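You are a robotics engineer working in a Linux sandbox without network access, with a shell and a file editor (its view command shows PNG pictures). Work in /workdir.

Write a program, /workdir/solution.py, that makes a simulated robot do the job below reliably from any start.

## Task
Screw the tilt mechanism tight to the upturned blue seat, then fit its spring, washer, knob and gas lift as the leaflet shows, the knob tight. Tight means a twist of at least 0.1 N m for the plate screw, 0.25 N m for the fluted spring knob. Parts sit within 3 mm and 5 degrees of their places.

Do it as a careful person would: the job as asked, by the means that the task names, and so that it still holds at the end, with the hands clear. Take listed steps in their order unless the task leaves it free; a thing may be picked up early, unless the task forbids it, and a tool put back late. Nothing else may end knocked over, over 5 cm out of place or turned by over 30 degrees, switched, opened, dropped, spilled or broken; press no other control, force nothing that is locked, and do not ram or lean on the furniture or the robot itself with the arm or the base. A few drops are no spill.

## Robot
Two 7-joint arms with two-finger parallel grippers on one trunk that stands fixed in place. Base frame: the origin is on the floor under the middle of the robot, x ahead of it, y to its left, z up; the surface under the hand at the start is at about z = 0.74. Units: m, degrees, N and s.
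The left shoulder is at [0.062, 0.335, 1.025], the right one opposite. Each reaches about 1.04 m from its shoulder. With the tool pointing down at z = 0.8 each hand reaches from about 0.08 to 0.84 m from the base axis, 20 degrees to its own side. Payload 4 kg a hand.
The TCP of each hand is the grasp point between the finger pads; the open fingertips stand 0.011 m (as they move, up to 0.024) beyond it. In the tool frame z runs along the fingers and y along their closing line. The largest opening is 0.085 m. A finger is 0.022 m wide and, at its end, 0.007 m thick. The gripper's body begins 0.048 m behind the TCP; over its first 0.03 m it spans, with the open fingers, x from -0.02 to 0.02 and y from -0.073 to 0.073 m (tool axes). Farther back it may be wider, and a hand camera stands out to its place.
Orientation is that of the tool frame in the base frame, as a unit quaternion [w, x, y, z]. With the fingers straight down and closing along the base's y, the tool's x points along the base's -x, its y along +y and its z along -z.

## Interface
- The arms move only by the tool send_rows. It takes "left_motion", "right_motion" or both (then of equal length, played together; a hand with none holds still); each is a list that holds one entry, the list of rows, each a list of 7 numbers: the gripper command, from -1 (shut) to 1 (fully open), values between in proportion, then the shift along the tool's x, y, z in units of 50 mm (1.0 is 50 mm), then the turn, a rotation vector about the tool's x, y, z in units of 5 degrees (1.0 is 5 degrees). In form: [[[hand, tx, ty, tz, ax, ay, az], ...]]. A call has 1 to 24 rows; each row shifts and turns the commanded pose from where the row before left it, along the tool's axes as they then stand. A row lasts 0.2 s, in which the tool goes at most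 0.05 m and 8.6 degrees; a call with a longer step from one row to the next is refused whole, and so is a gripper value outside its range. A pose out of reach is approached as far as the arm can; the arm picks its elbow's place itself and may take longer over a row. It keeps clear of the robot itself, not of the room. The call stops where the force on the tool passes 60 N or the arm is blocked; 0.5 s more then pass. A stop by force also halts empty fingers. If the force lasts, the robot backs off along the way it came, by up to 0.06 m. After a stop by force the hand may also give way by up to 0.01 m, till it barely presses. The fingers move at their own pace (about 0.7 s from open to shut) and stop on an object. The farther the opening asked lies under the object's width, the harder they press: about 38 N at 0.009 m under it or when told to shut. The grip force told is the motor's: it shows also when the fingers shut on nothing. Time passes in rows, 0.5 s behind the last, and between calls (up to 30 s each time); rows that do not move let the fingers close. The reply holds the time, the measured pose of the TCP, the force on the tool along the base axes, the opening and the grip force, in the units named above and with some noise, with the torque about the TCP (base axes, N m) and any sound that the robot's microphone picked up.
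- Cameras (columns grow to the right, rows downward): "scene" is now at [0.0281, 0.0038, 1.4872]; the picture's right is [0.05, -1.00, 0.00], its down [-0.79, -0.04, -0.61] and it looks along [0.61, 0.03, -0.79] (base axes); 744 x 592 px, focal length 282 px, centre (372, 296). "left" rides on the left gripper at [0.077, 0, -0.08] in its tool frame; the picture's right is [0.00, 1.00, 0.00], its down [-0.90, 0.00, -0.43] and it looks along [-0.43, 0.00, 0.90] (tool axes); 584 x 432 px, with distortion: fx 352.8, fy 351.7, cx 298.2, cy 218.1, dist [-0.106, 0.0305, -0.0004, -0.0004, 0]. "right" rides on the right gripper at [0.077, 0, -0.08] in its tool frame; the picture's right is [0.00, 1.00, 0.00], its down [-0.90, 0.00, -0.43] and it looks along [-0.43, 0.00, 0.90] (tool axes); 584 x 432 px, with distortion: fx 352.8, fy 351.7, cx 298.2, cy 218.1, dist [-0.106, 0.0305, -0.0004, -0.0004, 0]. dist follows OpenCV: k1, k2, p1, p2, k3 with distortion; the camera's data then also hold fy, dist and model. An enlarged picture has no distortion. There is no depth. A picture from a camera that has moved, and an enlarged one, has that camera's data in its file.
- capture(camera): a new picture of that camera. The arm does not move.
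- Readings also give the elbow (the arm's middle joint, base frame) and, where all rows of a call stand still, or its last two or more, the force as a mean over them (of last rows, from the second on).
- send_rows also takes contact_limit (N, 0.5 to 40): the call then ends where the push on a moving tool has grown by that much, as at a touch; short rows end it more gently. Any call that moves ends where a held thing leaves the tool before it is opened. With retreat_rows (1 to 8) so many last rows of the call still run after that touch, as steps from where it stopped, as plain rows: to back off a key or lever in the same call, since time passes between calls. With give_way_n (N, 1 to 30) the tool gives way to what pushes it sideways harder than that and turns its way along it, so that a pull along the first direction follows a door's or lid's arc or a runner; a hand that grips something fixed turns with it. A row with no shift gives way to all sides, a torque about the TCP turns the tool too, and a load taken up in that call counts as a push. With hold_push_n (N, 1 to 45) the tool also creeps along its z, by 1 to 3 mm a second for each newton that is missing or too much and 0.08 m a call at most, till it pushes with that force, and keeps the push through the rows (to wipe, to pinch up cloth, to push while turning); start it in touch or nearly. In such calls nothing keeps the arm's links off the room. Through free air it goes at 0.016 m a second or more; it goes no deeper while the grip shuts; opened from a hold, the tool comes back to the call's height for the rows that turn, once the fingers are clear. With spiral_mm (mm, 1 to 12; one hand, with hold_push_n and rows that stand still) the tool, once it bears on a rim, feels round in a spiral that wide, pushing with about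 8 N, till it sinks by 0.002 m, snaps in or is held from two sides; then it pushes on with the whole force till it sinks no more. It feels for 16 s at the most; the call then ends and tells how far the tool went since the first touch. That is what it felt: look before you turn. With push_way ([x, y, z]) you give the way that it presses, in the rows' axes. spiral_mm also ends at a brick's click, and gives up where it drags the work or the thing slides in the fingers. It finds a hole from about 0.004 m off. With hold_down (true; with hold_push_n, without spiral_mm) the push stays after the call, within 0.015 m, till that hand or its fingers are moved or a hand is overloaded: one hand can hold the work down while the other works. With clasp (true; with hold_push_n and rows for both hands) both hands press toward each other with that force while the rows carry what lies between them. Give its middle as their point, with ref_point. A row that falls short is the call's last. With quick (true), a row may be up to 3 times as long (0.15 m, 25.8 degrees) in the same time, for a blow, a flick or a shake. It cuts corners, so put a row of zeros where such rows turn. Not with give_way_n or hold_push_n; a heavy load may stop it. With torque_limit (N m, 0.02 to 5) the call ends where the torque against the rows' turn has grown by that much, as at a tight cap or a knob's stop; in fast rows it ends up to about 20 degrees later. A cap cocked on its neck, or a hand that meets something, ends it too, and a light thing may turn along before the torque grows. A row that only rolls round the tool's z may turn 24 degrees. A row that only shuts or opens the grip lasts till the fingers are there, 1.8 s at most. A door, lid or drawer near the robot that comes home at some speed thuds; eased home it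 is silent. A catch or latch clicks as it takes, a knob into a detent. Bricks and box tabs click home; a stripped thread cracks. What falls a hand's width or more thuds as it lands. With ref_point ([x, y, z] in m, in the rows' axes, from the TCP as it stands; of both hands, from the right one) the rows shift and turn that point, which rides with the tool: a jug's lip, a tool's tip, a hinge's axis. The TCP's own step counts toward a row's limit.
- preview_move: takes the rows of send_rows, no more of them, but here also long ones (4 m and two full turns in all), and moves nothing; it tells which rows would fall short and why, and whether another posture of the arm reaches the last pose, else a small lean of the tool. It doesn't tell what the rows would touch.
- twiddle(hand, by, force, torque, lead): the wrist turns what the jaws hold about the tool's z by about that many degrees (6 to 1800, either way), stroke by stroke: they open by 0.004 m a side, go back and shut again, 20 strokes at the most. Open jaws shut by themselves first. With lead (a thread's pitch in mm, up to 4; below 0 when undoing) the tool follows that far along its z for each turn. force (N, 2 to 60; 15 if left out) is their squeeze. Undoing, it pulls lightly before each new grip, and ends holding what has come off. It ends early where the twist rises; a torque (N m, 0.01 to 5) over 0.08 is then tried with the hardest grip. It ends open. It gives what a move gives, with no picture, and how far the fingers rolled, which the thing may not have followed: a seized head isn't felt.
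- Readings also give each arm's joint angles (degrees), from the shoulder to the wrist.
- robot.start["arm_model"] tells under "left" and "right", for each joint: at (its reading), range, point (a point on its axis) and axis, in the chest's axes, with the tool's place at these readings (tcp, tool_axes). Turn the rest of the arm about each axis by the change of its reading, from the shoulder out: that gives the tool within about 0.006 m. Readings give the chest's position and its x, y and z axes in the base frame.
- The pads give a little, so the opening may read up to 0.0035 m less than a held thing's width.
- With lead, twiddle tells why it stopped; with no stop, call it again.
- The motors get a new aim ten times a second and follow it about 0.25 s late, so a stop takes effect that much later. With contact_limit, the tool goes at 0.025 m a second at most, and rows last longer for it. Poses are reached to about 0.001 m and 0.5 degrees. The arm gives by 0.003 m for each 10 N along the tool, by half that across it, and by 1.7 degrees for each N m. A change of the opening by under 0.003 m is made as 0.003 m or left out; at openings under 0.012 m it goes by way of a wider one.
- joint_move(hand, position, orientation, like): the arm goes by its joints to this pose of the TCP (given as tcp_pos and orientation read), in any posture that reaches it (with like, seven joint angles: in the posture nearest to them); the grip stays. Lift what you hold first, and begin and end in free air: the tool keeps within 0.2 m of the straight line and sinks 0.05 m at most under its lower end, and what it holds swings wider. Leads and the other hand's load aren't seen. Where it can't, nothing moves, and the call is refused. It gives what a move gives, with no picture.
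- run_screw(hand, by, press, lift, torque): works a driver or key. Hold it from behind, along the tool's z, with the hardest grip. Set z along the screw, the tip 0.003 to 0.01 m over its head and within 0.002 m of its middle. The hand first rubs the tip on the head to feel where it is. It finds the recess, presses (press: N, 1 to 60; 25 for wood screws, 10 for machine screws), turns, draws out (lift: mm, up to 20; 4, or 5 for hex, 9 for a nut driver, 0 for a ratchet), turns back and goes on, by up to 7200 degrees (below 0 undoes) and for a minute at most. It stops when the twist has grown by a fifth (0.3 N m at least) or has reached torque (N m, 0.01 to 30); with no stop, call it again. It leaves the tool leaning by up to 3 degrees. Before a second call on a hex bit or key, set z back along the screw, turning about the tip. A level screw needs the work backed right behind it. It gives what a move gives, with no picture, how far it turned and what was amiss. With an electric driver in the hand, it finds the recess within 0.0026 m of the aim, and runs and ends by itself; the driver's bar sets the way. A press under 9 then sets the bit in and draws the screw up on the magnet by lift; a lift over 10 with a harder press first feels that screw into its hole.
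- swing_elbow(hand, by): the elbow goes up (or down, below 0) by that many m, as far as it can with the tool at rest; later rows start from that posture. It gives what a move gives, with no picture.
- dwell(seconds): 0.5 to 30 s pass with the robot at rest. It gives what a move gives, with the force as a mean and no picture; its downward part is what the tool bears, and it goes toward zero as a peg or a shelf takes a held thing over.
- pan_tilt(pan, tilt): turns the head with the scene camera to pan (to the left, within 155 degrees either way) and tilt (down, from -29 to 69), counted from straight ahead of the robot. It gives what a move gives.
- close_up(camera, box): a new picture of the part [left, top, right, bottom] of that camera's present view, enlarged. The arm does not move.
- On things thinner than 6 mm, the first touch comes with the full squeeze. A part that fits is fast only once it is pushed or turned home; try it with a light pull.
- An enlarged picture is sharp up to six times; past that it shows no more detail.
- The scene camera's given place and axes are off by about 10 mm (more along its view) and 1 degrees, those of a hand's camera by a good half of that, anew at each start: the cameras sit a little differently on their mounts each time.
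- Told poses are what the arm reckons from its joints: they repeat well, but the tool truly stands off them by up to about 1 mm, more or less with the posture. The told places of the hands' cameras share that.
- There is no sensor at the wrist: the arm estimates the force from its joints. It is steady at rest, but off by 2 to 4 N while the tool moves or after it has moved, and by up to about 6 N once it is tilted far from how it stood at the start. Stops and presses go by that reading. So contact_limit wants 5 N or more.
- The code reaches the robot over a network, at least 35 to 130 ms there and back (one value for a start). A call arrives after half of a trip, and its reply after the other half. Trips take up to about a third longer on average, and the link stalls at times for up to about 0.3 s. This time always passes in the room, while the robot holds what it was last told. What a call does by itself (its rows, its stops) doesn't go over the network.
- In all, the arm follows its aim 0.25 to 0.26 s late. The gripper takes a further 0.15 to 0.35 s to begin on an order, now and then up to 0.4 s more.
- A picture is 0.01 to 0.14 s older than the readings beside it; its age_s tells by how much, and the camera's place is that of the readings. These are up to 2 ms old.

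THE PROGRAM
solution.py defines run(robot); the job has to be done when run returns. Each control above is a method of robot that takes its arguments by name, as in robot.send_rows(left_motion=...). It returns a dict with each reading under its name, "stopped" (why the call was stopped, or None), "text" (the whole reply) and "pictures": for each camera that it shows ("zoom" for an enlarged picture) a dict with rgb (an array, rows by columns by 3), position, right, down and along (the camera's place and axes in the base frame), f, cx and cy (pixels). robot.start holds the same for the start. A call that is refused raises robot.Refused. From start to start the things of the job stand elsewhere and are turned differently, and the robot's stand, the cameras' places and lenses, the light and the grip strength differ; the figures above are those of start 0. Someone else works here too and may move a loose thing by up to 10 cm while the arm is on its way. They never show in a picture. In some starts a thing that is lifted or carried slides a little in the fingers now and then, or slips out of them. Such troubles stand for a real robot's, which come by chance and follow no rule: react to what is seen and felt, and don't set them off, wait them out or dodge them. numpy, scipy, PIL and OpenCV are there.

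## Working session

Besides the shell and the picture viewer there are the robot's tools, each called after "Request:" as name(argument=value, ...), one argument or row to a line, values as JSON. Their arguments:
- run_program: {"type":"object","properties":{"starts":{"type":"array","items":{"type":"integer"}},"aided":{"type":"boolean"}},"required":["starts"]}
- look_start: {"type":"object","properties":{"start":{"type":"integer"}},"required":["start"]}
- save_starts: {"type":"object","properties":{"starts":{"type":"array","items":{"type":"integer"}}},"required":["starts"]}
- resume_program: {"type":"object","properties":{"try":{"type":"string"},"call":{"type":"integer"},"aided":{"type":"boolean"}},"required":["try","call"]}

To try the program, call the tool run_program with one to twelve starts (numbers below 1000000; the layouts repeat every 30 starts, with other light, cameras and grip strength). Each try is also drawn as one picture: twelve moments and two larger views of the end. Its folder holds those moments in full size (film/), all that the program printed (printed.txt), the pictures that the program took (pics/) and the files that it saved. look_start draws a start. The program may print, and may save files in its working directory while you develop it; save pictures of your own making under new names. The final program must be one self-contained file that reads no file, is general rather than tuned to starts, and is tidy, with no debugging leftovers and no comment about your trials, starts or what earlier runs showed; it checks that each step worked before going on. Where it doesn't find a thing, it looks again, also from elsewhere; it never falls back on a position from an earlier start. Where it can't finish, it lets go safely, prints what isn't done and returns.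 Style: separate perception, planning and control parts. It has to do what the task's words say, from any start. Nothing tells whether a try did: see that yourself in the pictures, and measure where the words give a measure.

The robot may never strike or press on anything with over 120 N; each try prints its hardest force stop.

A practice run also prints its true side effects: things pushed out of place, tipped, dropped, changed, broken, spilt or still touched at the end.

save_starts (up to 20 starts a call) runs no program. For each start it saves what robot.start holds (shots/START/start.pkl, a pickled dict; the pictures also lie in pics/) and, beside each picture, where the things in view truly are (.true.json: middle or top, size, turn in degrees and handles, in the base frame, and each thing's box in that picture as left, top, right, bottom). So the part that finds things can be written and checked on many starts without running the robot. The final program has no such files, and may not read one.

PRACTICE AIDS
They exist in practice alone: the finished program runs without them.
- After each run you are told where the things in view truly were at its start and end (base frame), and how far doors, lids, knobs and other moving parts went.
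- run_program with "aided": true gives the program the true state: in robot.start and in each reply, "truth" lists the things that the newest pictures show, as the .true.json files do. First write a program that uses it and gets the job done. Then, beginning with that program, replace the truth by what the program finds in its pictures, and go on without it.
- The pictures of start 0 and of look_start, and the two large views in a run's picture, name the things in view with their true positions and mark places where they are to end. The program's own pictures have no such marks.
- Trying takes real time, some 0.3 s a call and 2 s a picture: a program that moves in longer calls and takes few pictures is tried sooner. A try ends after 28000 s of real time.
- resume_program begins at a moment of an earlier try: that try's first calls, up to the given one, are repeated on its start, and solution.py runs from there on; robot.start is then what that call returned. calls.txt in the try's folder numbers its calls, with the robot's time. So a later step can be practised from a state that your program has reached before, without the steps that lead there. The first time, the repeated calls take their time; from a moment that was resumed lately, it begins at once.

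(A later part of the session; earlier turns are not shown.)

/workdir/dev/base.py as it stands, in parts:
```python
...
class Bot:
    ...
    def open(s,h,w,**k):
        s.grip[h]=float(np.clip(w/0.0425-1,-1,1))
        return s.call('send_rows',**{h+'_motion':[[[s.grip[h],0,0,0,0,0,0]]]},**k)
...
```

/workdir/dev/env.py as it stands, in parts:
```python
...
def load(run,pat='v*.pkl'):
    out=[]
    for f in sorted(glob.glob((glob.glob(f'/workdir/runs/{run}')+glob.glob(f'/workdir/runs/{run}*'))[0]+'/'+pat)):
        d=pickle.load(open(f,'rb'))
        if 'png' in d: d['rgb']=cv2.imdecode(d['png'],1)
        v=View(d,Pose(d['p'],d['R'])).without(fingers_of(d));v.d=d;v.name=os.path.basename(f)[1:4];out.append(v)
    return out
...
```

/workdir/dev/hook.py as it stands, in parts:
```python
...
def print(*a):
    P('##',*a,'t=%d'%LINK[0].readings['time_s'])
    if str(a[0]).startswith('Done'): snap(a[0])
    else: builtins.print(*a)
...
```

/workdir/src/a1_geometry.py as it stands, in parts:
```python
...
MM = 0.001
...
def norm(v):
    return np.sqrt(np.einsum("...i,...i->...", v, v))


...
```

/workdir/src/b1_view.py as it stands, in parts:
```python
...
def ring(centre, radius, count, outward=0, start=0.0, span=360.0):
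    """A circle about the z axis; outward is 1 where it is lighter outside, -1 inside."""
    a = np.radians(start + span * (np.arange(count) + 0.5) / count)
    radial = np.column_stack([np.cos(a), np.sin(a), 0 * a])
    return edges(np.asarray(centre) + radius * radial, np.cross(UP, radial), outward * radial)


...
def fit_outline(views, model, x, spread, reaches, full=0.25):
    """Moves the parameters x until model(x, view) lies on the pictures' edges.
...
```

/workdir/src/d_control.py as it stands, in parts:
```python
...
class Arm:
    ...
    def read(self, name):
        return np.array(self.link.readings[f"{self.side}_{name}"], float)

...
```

View /workdir/pics/s.png

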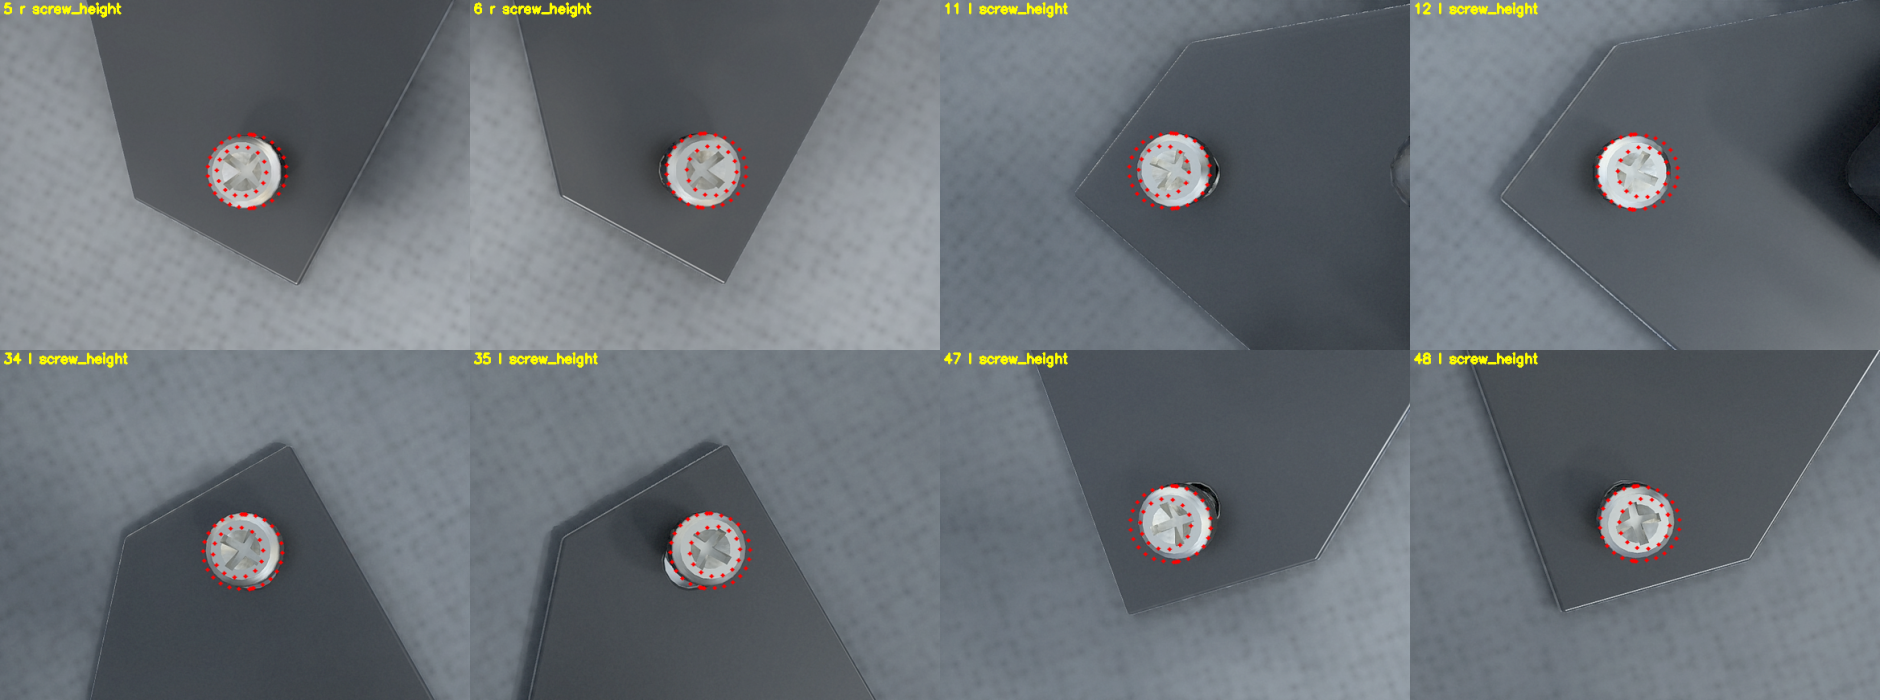

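```bash
cd /workdir && cat > /tmp/t.py <<'E'
exec(open('/workdir/dev/env.py').read())
F=pickle.load(open('runs/031_start22/fits.pkl','rb'))
for a in (5,11,34,47):
    V=[load('031','v%03d.pkl'%i)[0] for i in (a,a+1)]
    p=[f for f in F if f[0]==a][-1][3][0]+[0,0,.021]
    x,s=fit_outline(V,lambda x,v:ring(x[:3],x[3],32,-1),np.r_[p,.0053],[.002,.002,.003,.0005],np.array([1.5,1,.6,.4])*MM)
    print(a,x*1000,s,[t['centre'] for t in V[0].d['truth'] if t['name']=='plate screw' and norm(np.array(t['centre'])-p)<.03])
E
python3 /tmp/t.py
```

```text
5 [576.084  -55.2401 805.7616   5.4158] 0.9375 [[0.576, -0.055, 0.795]]
11 [698.4676 120.1687 805.9255   5.3686] 0.921875 [[0.699, 0.12, 0.795]]
34 [716.0467 -53.8351 805.9253   5.3639] 0.96875 [[0.717, -0.054, 0.795]]
47 [597.9078 120.4455 805.7206   5.3195] 0.796875 [[0.6, 0.12, 0.795]]
```

```bash
cd /workdir && grep -l "twiddle\|torque_limit" dev/*.py; for r in runs/01[0-9]_* runs/02[01]_*; do echo $r $(grep -c "" $r/calls.txt) $(grep -c twiddle $r/calls.txt); done; cat dev/e9.py | cut -c1-220
```

```text
dev/e6.py
runs/010_start17 34 0
runs/010_start28 34 0
runs/010_start3 34 0
runs/010_start8 34 0
runs/011_start22 41 0
runs/011_start4 57 0
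runs/012_start22 56 0
runs/013_start22 61 0
runs/014_start22 61 0
runs/015_start22 96 0
runs/016_start22 149 0
runs/017_start22 222 3
runs/018_start22 268 3
runs/019_start22 274 3
runs/020_start22 272 3
runs/021_start22 276 3
def run(robot):
    link=Link(robot);LINK[0]=link;link.n=0
    L,R=[Arm(link,s,robot.start['arm_model'][s]) for s in('left','right')]
    for A,s in((L,1),(R,-1)):
        P(A.calibrate());A.jaws(0.085)
    for A,s in sorted(((L,1),(R,-1)),key=lambda a:-a[1]*a[0].pose.p[1]):
        A.begin([Pose([0.40,0.47*s,1.14],tool_axes(180,-10))]);A.show('park')
    for box in([0,0,744,592],[186,120,558,416],[200,170,386,318+40],[300,190,470,340],[400,170,586,318+40]):
        z=link.close_up('scene',box);keep(View(z,camera_pose(z)),'scene')
    T={}
    def note():
        for t in link.truth:
            if not any(norm(np.array(t['centre'])-u['centre'])<0.005 for u in T.setdefault(t['name'],[])): T[t['name']].append(t)
    link.call('capture',camera='scene');note()
    seat=level(T['blue task seat'][0]['centre'],0.795);kb=level(seat+[-0.07,-0.325,0],0.75)
    def see(A,tag,pose,point=None,half=0.05):
        try: A.move(pose)
        except Failure as e: P('fail',tag,e,pose.p);A.show()
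        v=keep(_look(A,point,half),tag,point=point,mount=(A.mount.p,A.mount.R));note();A.show(tag)
    for o in([-0.07,0.07,0],[-0.07,-0.09,0],[0.03,-0.02,0]):
        see(R,'survey',R.facing(kb+o,0.33,180,-25))
    link.call('capture',camera='right');note()
    for name,d,half in(('plate screw',0.17,0.03),('tilt spring',0.2,0.05),('spring washer',0.18,0.04),('fluted spring knob',0.2,0.055)):
        for t in list(T.get(name,[])):
            c=np.array(t['centre']);a=R.facing(c,d,180,-30)
            R.move(Pose(level(R.pose.p,0.89),a.R),Pose(level(a.p,0.89),a.R))
            for s in(1,-1): see(R,name,a.shifted(0.025*s*Y),c,half)
    c=level(T['electric cross screwdriver'][0]['centre'],0.87)
    R.move(Pose(level(kb,0.95),R.pose.R));a=Pose(c+[-0.13,0,0.05],tool_axes(0,45))
    R.begin([a],1.02)
    for s in(1,-1): see(R,'driver',a.shifted(0.04*s*Y),c,0.12)
    R.move(Pose([0.40,-0.47,1.1],R.pose.R))
    mech=level(np.array(T['small tilt mechanism'][0]['centre'])-[0.04,0,0],0.749)
    for c,tag in((mech,'mech'),(seat,'seat')):
        for o in([-0.05,0.05,0],[-0.05,-0.05,0]): see(L,tag,L.facing(c+o,0.36 if tag=='mech' else 0.33,180,-25))
    c=level(T['short gas lift'][0]['centre'],0.87);a=Pose(c+[-0.13,0,0.08],tool_axes(-10,45))
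    L.begin([a],1.08)
    for s in(1,-1): see(L,'lift',a.shifted(0.03*s*Y),c,0.13)
    link.call('capture',camera='left');note()
    pickle.dump(T,open('truth.pkl','wb'));P([t['now'] for k in T if 'way' in k for t in T[k]])
```

```bash
cd /workdir && cat dev/e6.py dev/e7.py | cut -c1-240; for r in 017 018; do echo == $r; ls runs/${r}_start22 | tr '\n' ' '; cat runs/${r}_start22/out.txt runs/${r}_start22/printed.txt 2>/dev/null | cut -c1-260 | tail -42; done
```

```text
def run(robot):
    link,L,R=setup(robot)
    tip=np.array([0.7565,-0.248,0.746]);A=tool_axes(0,45);G=Pose(level(tip,0.878)-0.006*A[:,2],A)
    L.begin([Pose([0.5,0.42,1.05],tool_axes(-90,0))],1.05)
    R.send(R.rows([R.pose.shifted(0.03*UP)],0.3));R.look(R.pose(G.inverse()(tip)),0.02);P(true('plate screw')[0])
    R.move(G.shifted([-0.05,0.03,0.11]),G.shifted(0.075*UP),pace=0.5);R.move(G.shifted(0.068*UP),within=0.3*MM);R.look(level(tip,0.81),0.02)
    P(R.feel(-0.075*UP,6,0.02));R.show('back');R.jaws(0.07);R.shift([-0.08,0,0.03]);R.look();P(true('electric cross screwdriver'))
    stud=np.array([0.648,0.034,0.795])+STUD_TOP;V=[]
    A=tool_axes(30,0)
    R.begin([R.facing(stud,0.16,30,0),Pose(stud,A)],1.0);a=R.pose
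    for s in(1,-1):
        R.move(a.shifted(a.R[:,1]*0.025*s));V.append(R.look(stud-0.02*UP,0.04))
    T,q=fit_pose(V,stud_outline,Pose(stud-STUD_TOP),[3,3,2,0,0,0],[3,2,1,.6,.4]);stud=T(STUD_TOP);P('stud',stud,q)
    for name,c,top,below,w,target in(('tilt spring',[0.568,-0.231],0.791,0.02,0.055,0.795+0.071),('spring washer',[0.568,-0.351],0.766,0.008,0.06,0.795+0.078),('fluted spring knob',[0.633,-0.291],0.794,0.025,0.08,0.795+0.098+0.045)):
        c=level(c,top);R.jaws(w);G=Pose(c+(0.021-below)*UP,A)
        R.move(Pose(level(R.pose.p,0.97),A));R.move(G.shifted(0.09*UP));R.look(c,0.04);R.move(G,pace=0.4,within=0.4*MM);R.look(c,0.04);R.jaws(0);R.show(name);R.look(c,0.04)
        h=top-true(name)[0]['foot_top_z'][0]
        D=G.shifted(stud+(h+0.004)*UP-c);R.move(Pose(level(G.p,D.p[2]+0.01),A),pace=0.5);R.move(D.shifted(0.01*UP),pace=0.6);R.move(D,pace=0.3,within=0.3*MM);R.look(stud+h/2*UP,0.04);P(true(name))
        P(R.feel(-0.08*UP,6,0.02));R.show('down');P('went',D.p-R.pose.p-0.004*UP);R.look(R.pose.p,0.04);P(true(name))
        if 'knob' not in name: R.jaws(w);R.shift(0.07*UP);R.look(stud,0.05);P(true(name))
    for i in range(3):
        o=link.call('twiddle',hand='right',by=720,force=15,torque=0.4,lead=1.25);R.show('tw');R.look(R.pose.p,0.04);P(true(name))
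def run(robot):
    link,L,R=setup(robot)
    c=np.array([0.6475,-0.02,0.915])
    R.move(Pose(c,tool_axes(90,0)));R.jaws(0.04);R.show('grip')
    for i in range(14):
        R.send(R.rows([R.pose.turned(turn(UP,-8),c)],0.3)+[R.row()]*3);P(i,round(R.pose.yaw,1),R.read('wrist_torque'),R.force,R.opening)
        if abs(R.read('wrist_torque')[2])>1.1: break
        if i%3==2: R.look(c,0.04);P([(t['yaw'],t['foot_top_z']) for t in true('fluted spring knob')+true('blue task seat')])
    R.look(c,0.04);P([(t['yaw'],t['foot_top_z']) for t in true('fluted spring knob')+true('blue task seat')])
    R.jaws(0.075);R.show('open');R.shift(0.06*UP);R.move(Pose([0.45,-0.4,1.05],tool_axes(0,0)))
    foot=np.array([0.753,0.314,0.749]);sock=np.array([0.6475,0.0335,0.795])+SOCKET
    A=tool_axes(-10,45);G=Pose(level(foot,0.88)-0.009*A[:,2],A);T=G.inverse()@Pose(foot)
    D=lambda p,yaw:Pose(p,turn(UP,yaw))@T.inverse()
    L.begin([G.shifted([-0.12,0.02,0.04]),G,G.shifted(0.12*UP),D(sock+0.02*UP,-25),D(sock-0.03*UP,-25)],1.05)
    L.look(level(foot,0.85),0.12);L.move(G.shifted([-0.06,0.01,0]));L.look();L.move(G,pace=0.4,within=0.4*MM);L.jaws(0);L.show('grip');L.look()
    L.shift(0.05*UP,pace=0.3);L.show('up');L.look();L.look(L.pose(T.p),0.03);P(true('short gas lift'))
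    L.shift(0.08*UP);L.move(D(sock+0.02*UP,-25),pace=0.5);L.look(sock,0.04);L.move(D(sock+0.003*UP,-25),pace=0.3,within=0.3*MM);L.look(sock,0.04);P(true('short gas lift'))
    P(L.feel(-0.04*UP,6,0.01));L.show('in');L.look(sock,0.04);P(true('short gas lift'))
    for f in(8,15,25,35):
        L.press(f,1.5);L.show(f);L.look(sock,0.04);P(true('short gas lift'))
    L.jaws(0.085);L.shift([-0.06,0.04,0.03]);L.look();P(true('short gas lift'),true('small tilt mechanism'))
== 017
calls.txt film film.png out.txt pics printed.txt solution.py v001.pkl v002.pkl v003.pkl v004.pkl v005.pkl v006.pkl v007.pkl v008.pkl v009.pkl v010.pkl v011.pkl v012.pkl v013.pkl v014.pkl v015.pkl v016.pkl v017.pkl v018.pkl v019.pkl v020.pkl v021.pkl v022.pkl v023.pkl v024.pkl v025.pkl {'name': 'plate screw', 'centre': [0.575, -0.054, 0.79], 'size': [0.011, 0.011, 0.024], 'yaw': -173.0, 'tilt': 0, 'foot_top_z': [0.778, 0.802]}
   call 11 send_rows {'contact_limit': 6} stopped in row 19 (right hand): the force on the tool changed by as much as was asked; the commanded pose now lies on the row's line, as far along as the tool got ["stopped in row 19 (right hand): the force on the tool
True
back right n 11 t 178.5 [ 0.7519 -0.2483  0.883 ] F [-1.3  0.2 -2. ] T [ 0.2  -0.15  0.08] op 0.0423 36.1 J [-14  48 -38  98 -72 -30 -99]
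[{'name': 'electric cross screwdriver', 'centre': [0.759, -0.246, 0.899], 'size': [0.042, 0.042, 0.134], 'yaw': -90.0, 'tilt': 2, 'foot_top_z': [0.831, 0.967]}]
jm [3.6343] 3.9242442545604383 [  27.   62.  -12.   12. -169. -106.    0.]
stud [ 0.6475 -0.02    0.8942] 0.8392857142857143
tilt spring right n 30 t 202.6 [ 0.5674 -0.2312  0.7915] F [0.1 0.8 0.3] T [-0.04 -0.16  0.1 ] op 0.0348 38.9 J [ -11   52  -39   90 -142  -53  -10]
[{'name': 'tilt spring', 'centre': [0.648, -0.019, 0.92], 'size': [0.035, 0.035, 0.042], 'yaw': -90.0, 'tilt': 0, 'foot_top_z': [0.898, 0.941]}]
   call 38 send_rows {'contact_limit': 6} stopped in row 20 (right hand): the force on the tool changed by as much as was asked; the commanded pose now lies on the row's line, as far along as the tool got ["stopped in row 20 (right hand): the force on the tool
True
down right n 38 t 215.2 [ 0.648  -0.0197  0.8657] F [-0.6  0.7  1.6] T [-0.01 -0.11  0.18] op 0.0348 39.1 J [  16   63  -39   45 -145  -80  -12]
went [-0.0005 -0.0003  0.0715]
[{'name': 'tilt spring', 'centre': [0.648, -0.019, 0.844], 'size': [0.035, 0.035, 0.042], 'yaw': -91.0, 'tilt': 0, 'foot_top_z': [0.823, 0.865]}]
[{'name': 'tilt spring', 'centre': [0.648, -0.019, 0.844], 'size': [0.035, 0.035, 0.042], 'yaw': -91.0, 'tilt': 0, 'foot_top_z': [0.823, 0.865]}]
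spring washer right n 51 t 228.6 [ 0.568  -0.3512  0.779 ] F [-1.3  0.3  2.9] T [ 0.05 -0.12  0.12] op 0.0384 38.4 J [ -25   52  -39   92 -139  -50    0]
[{'name': 'spring washer', 'centre': [0.647, -0.02, 0.901], 'size': [0.04, 0.04, 0.007], 'yaw': -89.0, 'tilt': 0, 'foot_top_z': [0.897, 0.905]}]
   call 60 send_rows {'contact_limit': 6} stopped in row 11 (right hand): the force on the tool changed by as much as was asked; the commanded pose now lies on the row's line, as far along as the tool got ["stopped in row 11 (right hand): the force on the tool
True
down right n 60 t 240.8 [ 0.6478 -0.0194  0.8847] F [0.3 0.7 0.2] T [ 0.   -0.05  0.17] op 0.0384 37.9 J [  16   62  -40   42 -145  -84  -12]
went [-0.0003 -0.0006  0.0295]
[{'name': 'spring washer', 'centre': [0.647, -0.019, 0.869], 'size': [0.04, 0.04, 0.007], 'yaw': -89.0, 'tilt': 0, 'foot_top_z': [0.865, 0.872]}]
[{'name': 'spring washer', 'centre': [0.647, -0.019, 0.868], 'size': [0.04, 0.04, 0.007], 'yaw': -89.0, 'tilt': 0, 'foot_top_z': [0.865, 0.872]}]
fluted spring knob right n 71 t 251.9 [ 0.633  -0.2907  0.7899] F [-0.3  1.3  0.9] T [-0.16 -0.21  0.28] op 0.054 38.6 J [ -16   58  -40   76 -141  -60    0]
[{'name': 'fluted spring knob', 'centre': [0.647, -0.02, 0.92], 'size': [0.054, 0.054, 0.045], 'yaw': -90.0, 'tilt': 0, 'foot_top_z': [0.898, 0.943]}]
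   call 78 send_rows {'contact_limit': 6} stopped in row 6 (right hand): the force on the tool changed by as much as was asked; the commanded pose now lies on the row's line, as far along as the tool got ["stopped in row 6 (right hand): the force on the tool c
True
down right n 78 t 260.8 [ 0.648  -0.0198  0.9204] F [-0.6  1.5 -0.1] T [-0.07 -0.19  0.12] op 0.054 38.7 J [  17   61  -42   37 -144  -89  -11]
went [-0.0005 -0.0002  0.0148]
[{'name': 'fluted spring knob', 'centre': [0.647, -0.02, 0.902], 'size': [0.054, 0.054, 0.045], 'yaw': -90.0, 'tilt': 0, 'foot_top_z': [0.879, 0.924]}]
   call 80 twiddle {'hand': 'right', 'by': 720, 'force': 15, 'torque': 0.4, 'lead': 1.25} None ['fingers rolled: 720.0', 'strokes: 6']
tw right n 80 t 320.8 [ 0.6472 -0.0205  0.919 ] F [-0.9  1.4  0.8] T [-0.13 -0.14  0.08] op 0.0672 0.1 J [  14   65  -58   38 -131  -92  -15]
[{'name': 'fluted spring knob', 'centre': [0.647, -0.02, 0.899], 'size': [0.054, 0.054, 0.045], 'yaw': -90.0, 'tilt': 0, 'foot_top_z': [0.877, 0.922]}]
   call 82 twiddle {'hand': 'right', 'by': 720, 'force': 15, 'torque': 0.4, 'lead': 1.25} None ['fingers rolled: 720.0', 'strokes: 6']
tw right n 82 t 384.3 [ 0.6477 -0.0202  0.9175] F [-0.2  0.9  0.7] T [ 0.05 -0.18  0.05] op 0.0672 0.1 J [  13   66  -61   38 -128  -93  -16]
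[{'name': 'fluted spring knob', 'centre': [0.647, -0.02, 0.897], 'size': [0.054, 0.054, 0.045], 'yaw': -91.0, 'tilt': 0, 'foot_top_z': [0.874, 0.919]}]
   call 84 twiddle {'hand': 'right', 'by': 720, 'force': 15, 'torque': 0.4, 'lead': 1.25} None ['fingers rolled: 720.0', 'strokes: 6']
tw right n 84 t 448.7 [ 0.6474 -0.0202  0.916 ] F [-0.6  1.8 -0.3] T [-0.17 -0.22  0.08] op 0.0681 0.0 J [  13   66  -62   38 -127  -93  -16]
[{'name': 'fluted spring knob', 'centre': [0.647, -0.02, 0.894], 'size': [0.054, 0.054, 0.045], 'yaw': -90.0, 'tilt': 0, 'foot_top_z': [0.872, 0.917]}]
== 018
calls.txt film film.png out.txt pics printed.txt solution.py v001.pkl v002.pkl v003.pkl v004.pkl v005.pkl v006.pkl v007.pkl v008.pkl v009.pkl v010.pkl v011.pkl v012.pkl v013.pkl v014.pkl v015.pkl grip right n 2 t 450.7 [ 0.6475 -0.0199  0.9153] F [-0.3 -0.1  1.8] T [0.11 0.8  0.01] op 0.054 38.9 J [  13   68  -67   37 -121  -96   43]
0 -97.9 [0.05 0.71 0.23] [1.5 0.4 1.4] 0.054
1 -105.2 [-0.19 -0.69  0.09] [-1.4  1.5  0.8] 0.054
2 -113.6 [ 0.04 -0.3   0.8 ] [-1.1  0.6  2.1] 0.0537
[(-106.0, [0.872, 0.917]), (-90.0, [0.74, 0.795])]
3 -121.3 [-0.07  0.37  0.09] [1.1 3.8 0.4] 0.0519
4 -128.4 [ 0.09 -0.31  1.44] [0.8 4.  1.5] 0.0525
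[(-112.0, [0.872, 0.917]), (-90.0, [0.74, 0.795])]
open right n 10 t 462.2 [ 0.6479 -0.0203  0.9151] F [-0.5  0.6 -0.8] T [-0.02 -0.1   0.08] op 0.0756 0.0 J [  13   66  -63   38 -125  -94    4]
grip left n 22 t 479.9 [0.7467 0.3147 0.8871] F [ 3.3  3.3 -0.3] T [-0.31  0.37 -0.38] op 0.0492 38.9 J [ 16  42  29 101  74 -26 105]
up left n 24 t 481.5 [0.746  0.315  0.9363] F [ 4.9  3.3 -7.8] T [-0.36  0.53 -0.43] op 0.0492 38.8 J [ 17  37  31  99  89 -25  90]
[{'name': 'short gas lift', 'centre': [0.752, 0.314, 0.921], 'size': [0.05, 0.05, 0.245], 'yaw': -90.0, 'tilt': 1, 'foot_top_z': [0.798, 1.044]}]
[{'name': 'short gas lift', 'centre': [0.647, 0.069, 0.979], 'size': [0.05, 0.05, 0.245], 'yaw': -115.0, 'tilt': 0, 'foot_top_z': [0.856, 1.101]}]
   call 34 send_rows {'contact_limit': 6} stopped in row 6 (left hand): the force on the tool changed by as much as was asked; the commanded pose now lies on the row's line, as far along as the tool got ["stopped in row 6 (left hand): the force on the tool cha
True
in left n 34 t 491.2 [0.6423 0.0715 0.9894] F [ 4.5  2.1 -4.1] T [-0.26  0.62 -0.26] op 0.0492 39.5 J [ 35  26  24 104 105 -24  82]
[{'name': 'short gas lift', 'centre': [0.647, 0.068, 0.974], 'size': [0.05, 0.05, 0.245], 'yaw': -115.0, 'tilt': 0, 'foot_top_z': [0.851, 1.096]}]
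8 left n 36 t 493.4 [0.6418 0.0715 0.9894] F [6.2 1.7 1.4] T [-0.35  0.56 -0.31] op 0.0492 38.3 J [ 35  26  24 104 104 -23  84]
[{'name': 'short gas lift', 'centre': [0.647, 0.068, 0.974], 'size': [0.05, 0.05, 0.245], 'yaw': -115.0, 'tilt': 1, 'foot_top_z': [0.851, 1.096]}]
15 left n 38 t 495.7 [0.6426 0.0716 0.9893] F [4.  1.3 9.1] T [-0.2   0.71 -0.21] op 0.0492 38.8 J [ 35  26  23 105 103 -23  85]
[{'name': 'short gas lift', 'centre': [0.648, 0.068, 0.974], 'size': [0.05, 0.05, 0.245], 'yaw': -115.0, 'tilt': 0, 'foot_top_z': [0.851, 1.096]}]
25 left n 40 t 498.0 [0.6425 0.071  0.989 ] F [ 2.6  2.  17.8] T [-0.32  0.63 -0.45] op 0.0492 38.2 J [ 34  26  22 105 100 -22  88]
[{'name': 'short gas lift', 'centre': [0.648, 0.068, 0.973], 'size': [0.05, 0.05, 0.245], 'yaw': -115.0, 'tilt': 0, 'foot_top_z': [0.851, 1.096]}]
35 left n 42 t 500.3 [0.6437 0.069  0.9885] F [ 2.1  0.6 28.9] T [-0.4  0.4 -0.4] op 0.0492 38.8 J [ 33  26  20 106  95 -22  93]
[{'name': 'short gas lift', 'centre': [0.649, 0.065, 0.973], 'size': [0.05, 0.05, 0.245], 'yaw': -116.0, 'tilt': 2, 'foot_top_z': [0.85, 1.097]}]
[{'name': 'short gas lift', 'centre': [0.651, 0.044, 0.964], 'size': [0.05, 0.05, 0.245], 'yaw': -132.0, 'tilt': 11, 'foot_top_z': [0.837, 1.09]}] [{'name': 'small tilt mechanism', 'centre': [0.688, 0.033, 0.844], 'size': [0.204, 0.25, 0.098], 'yaw': -90.0, 't
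```

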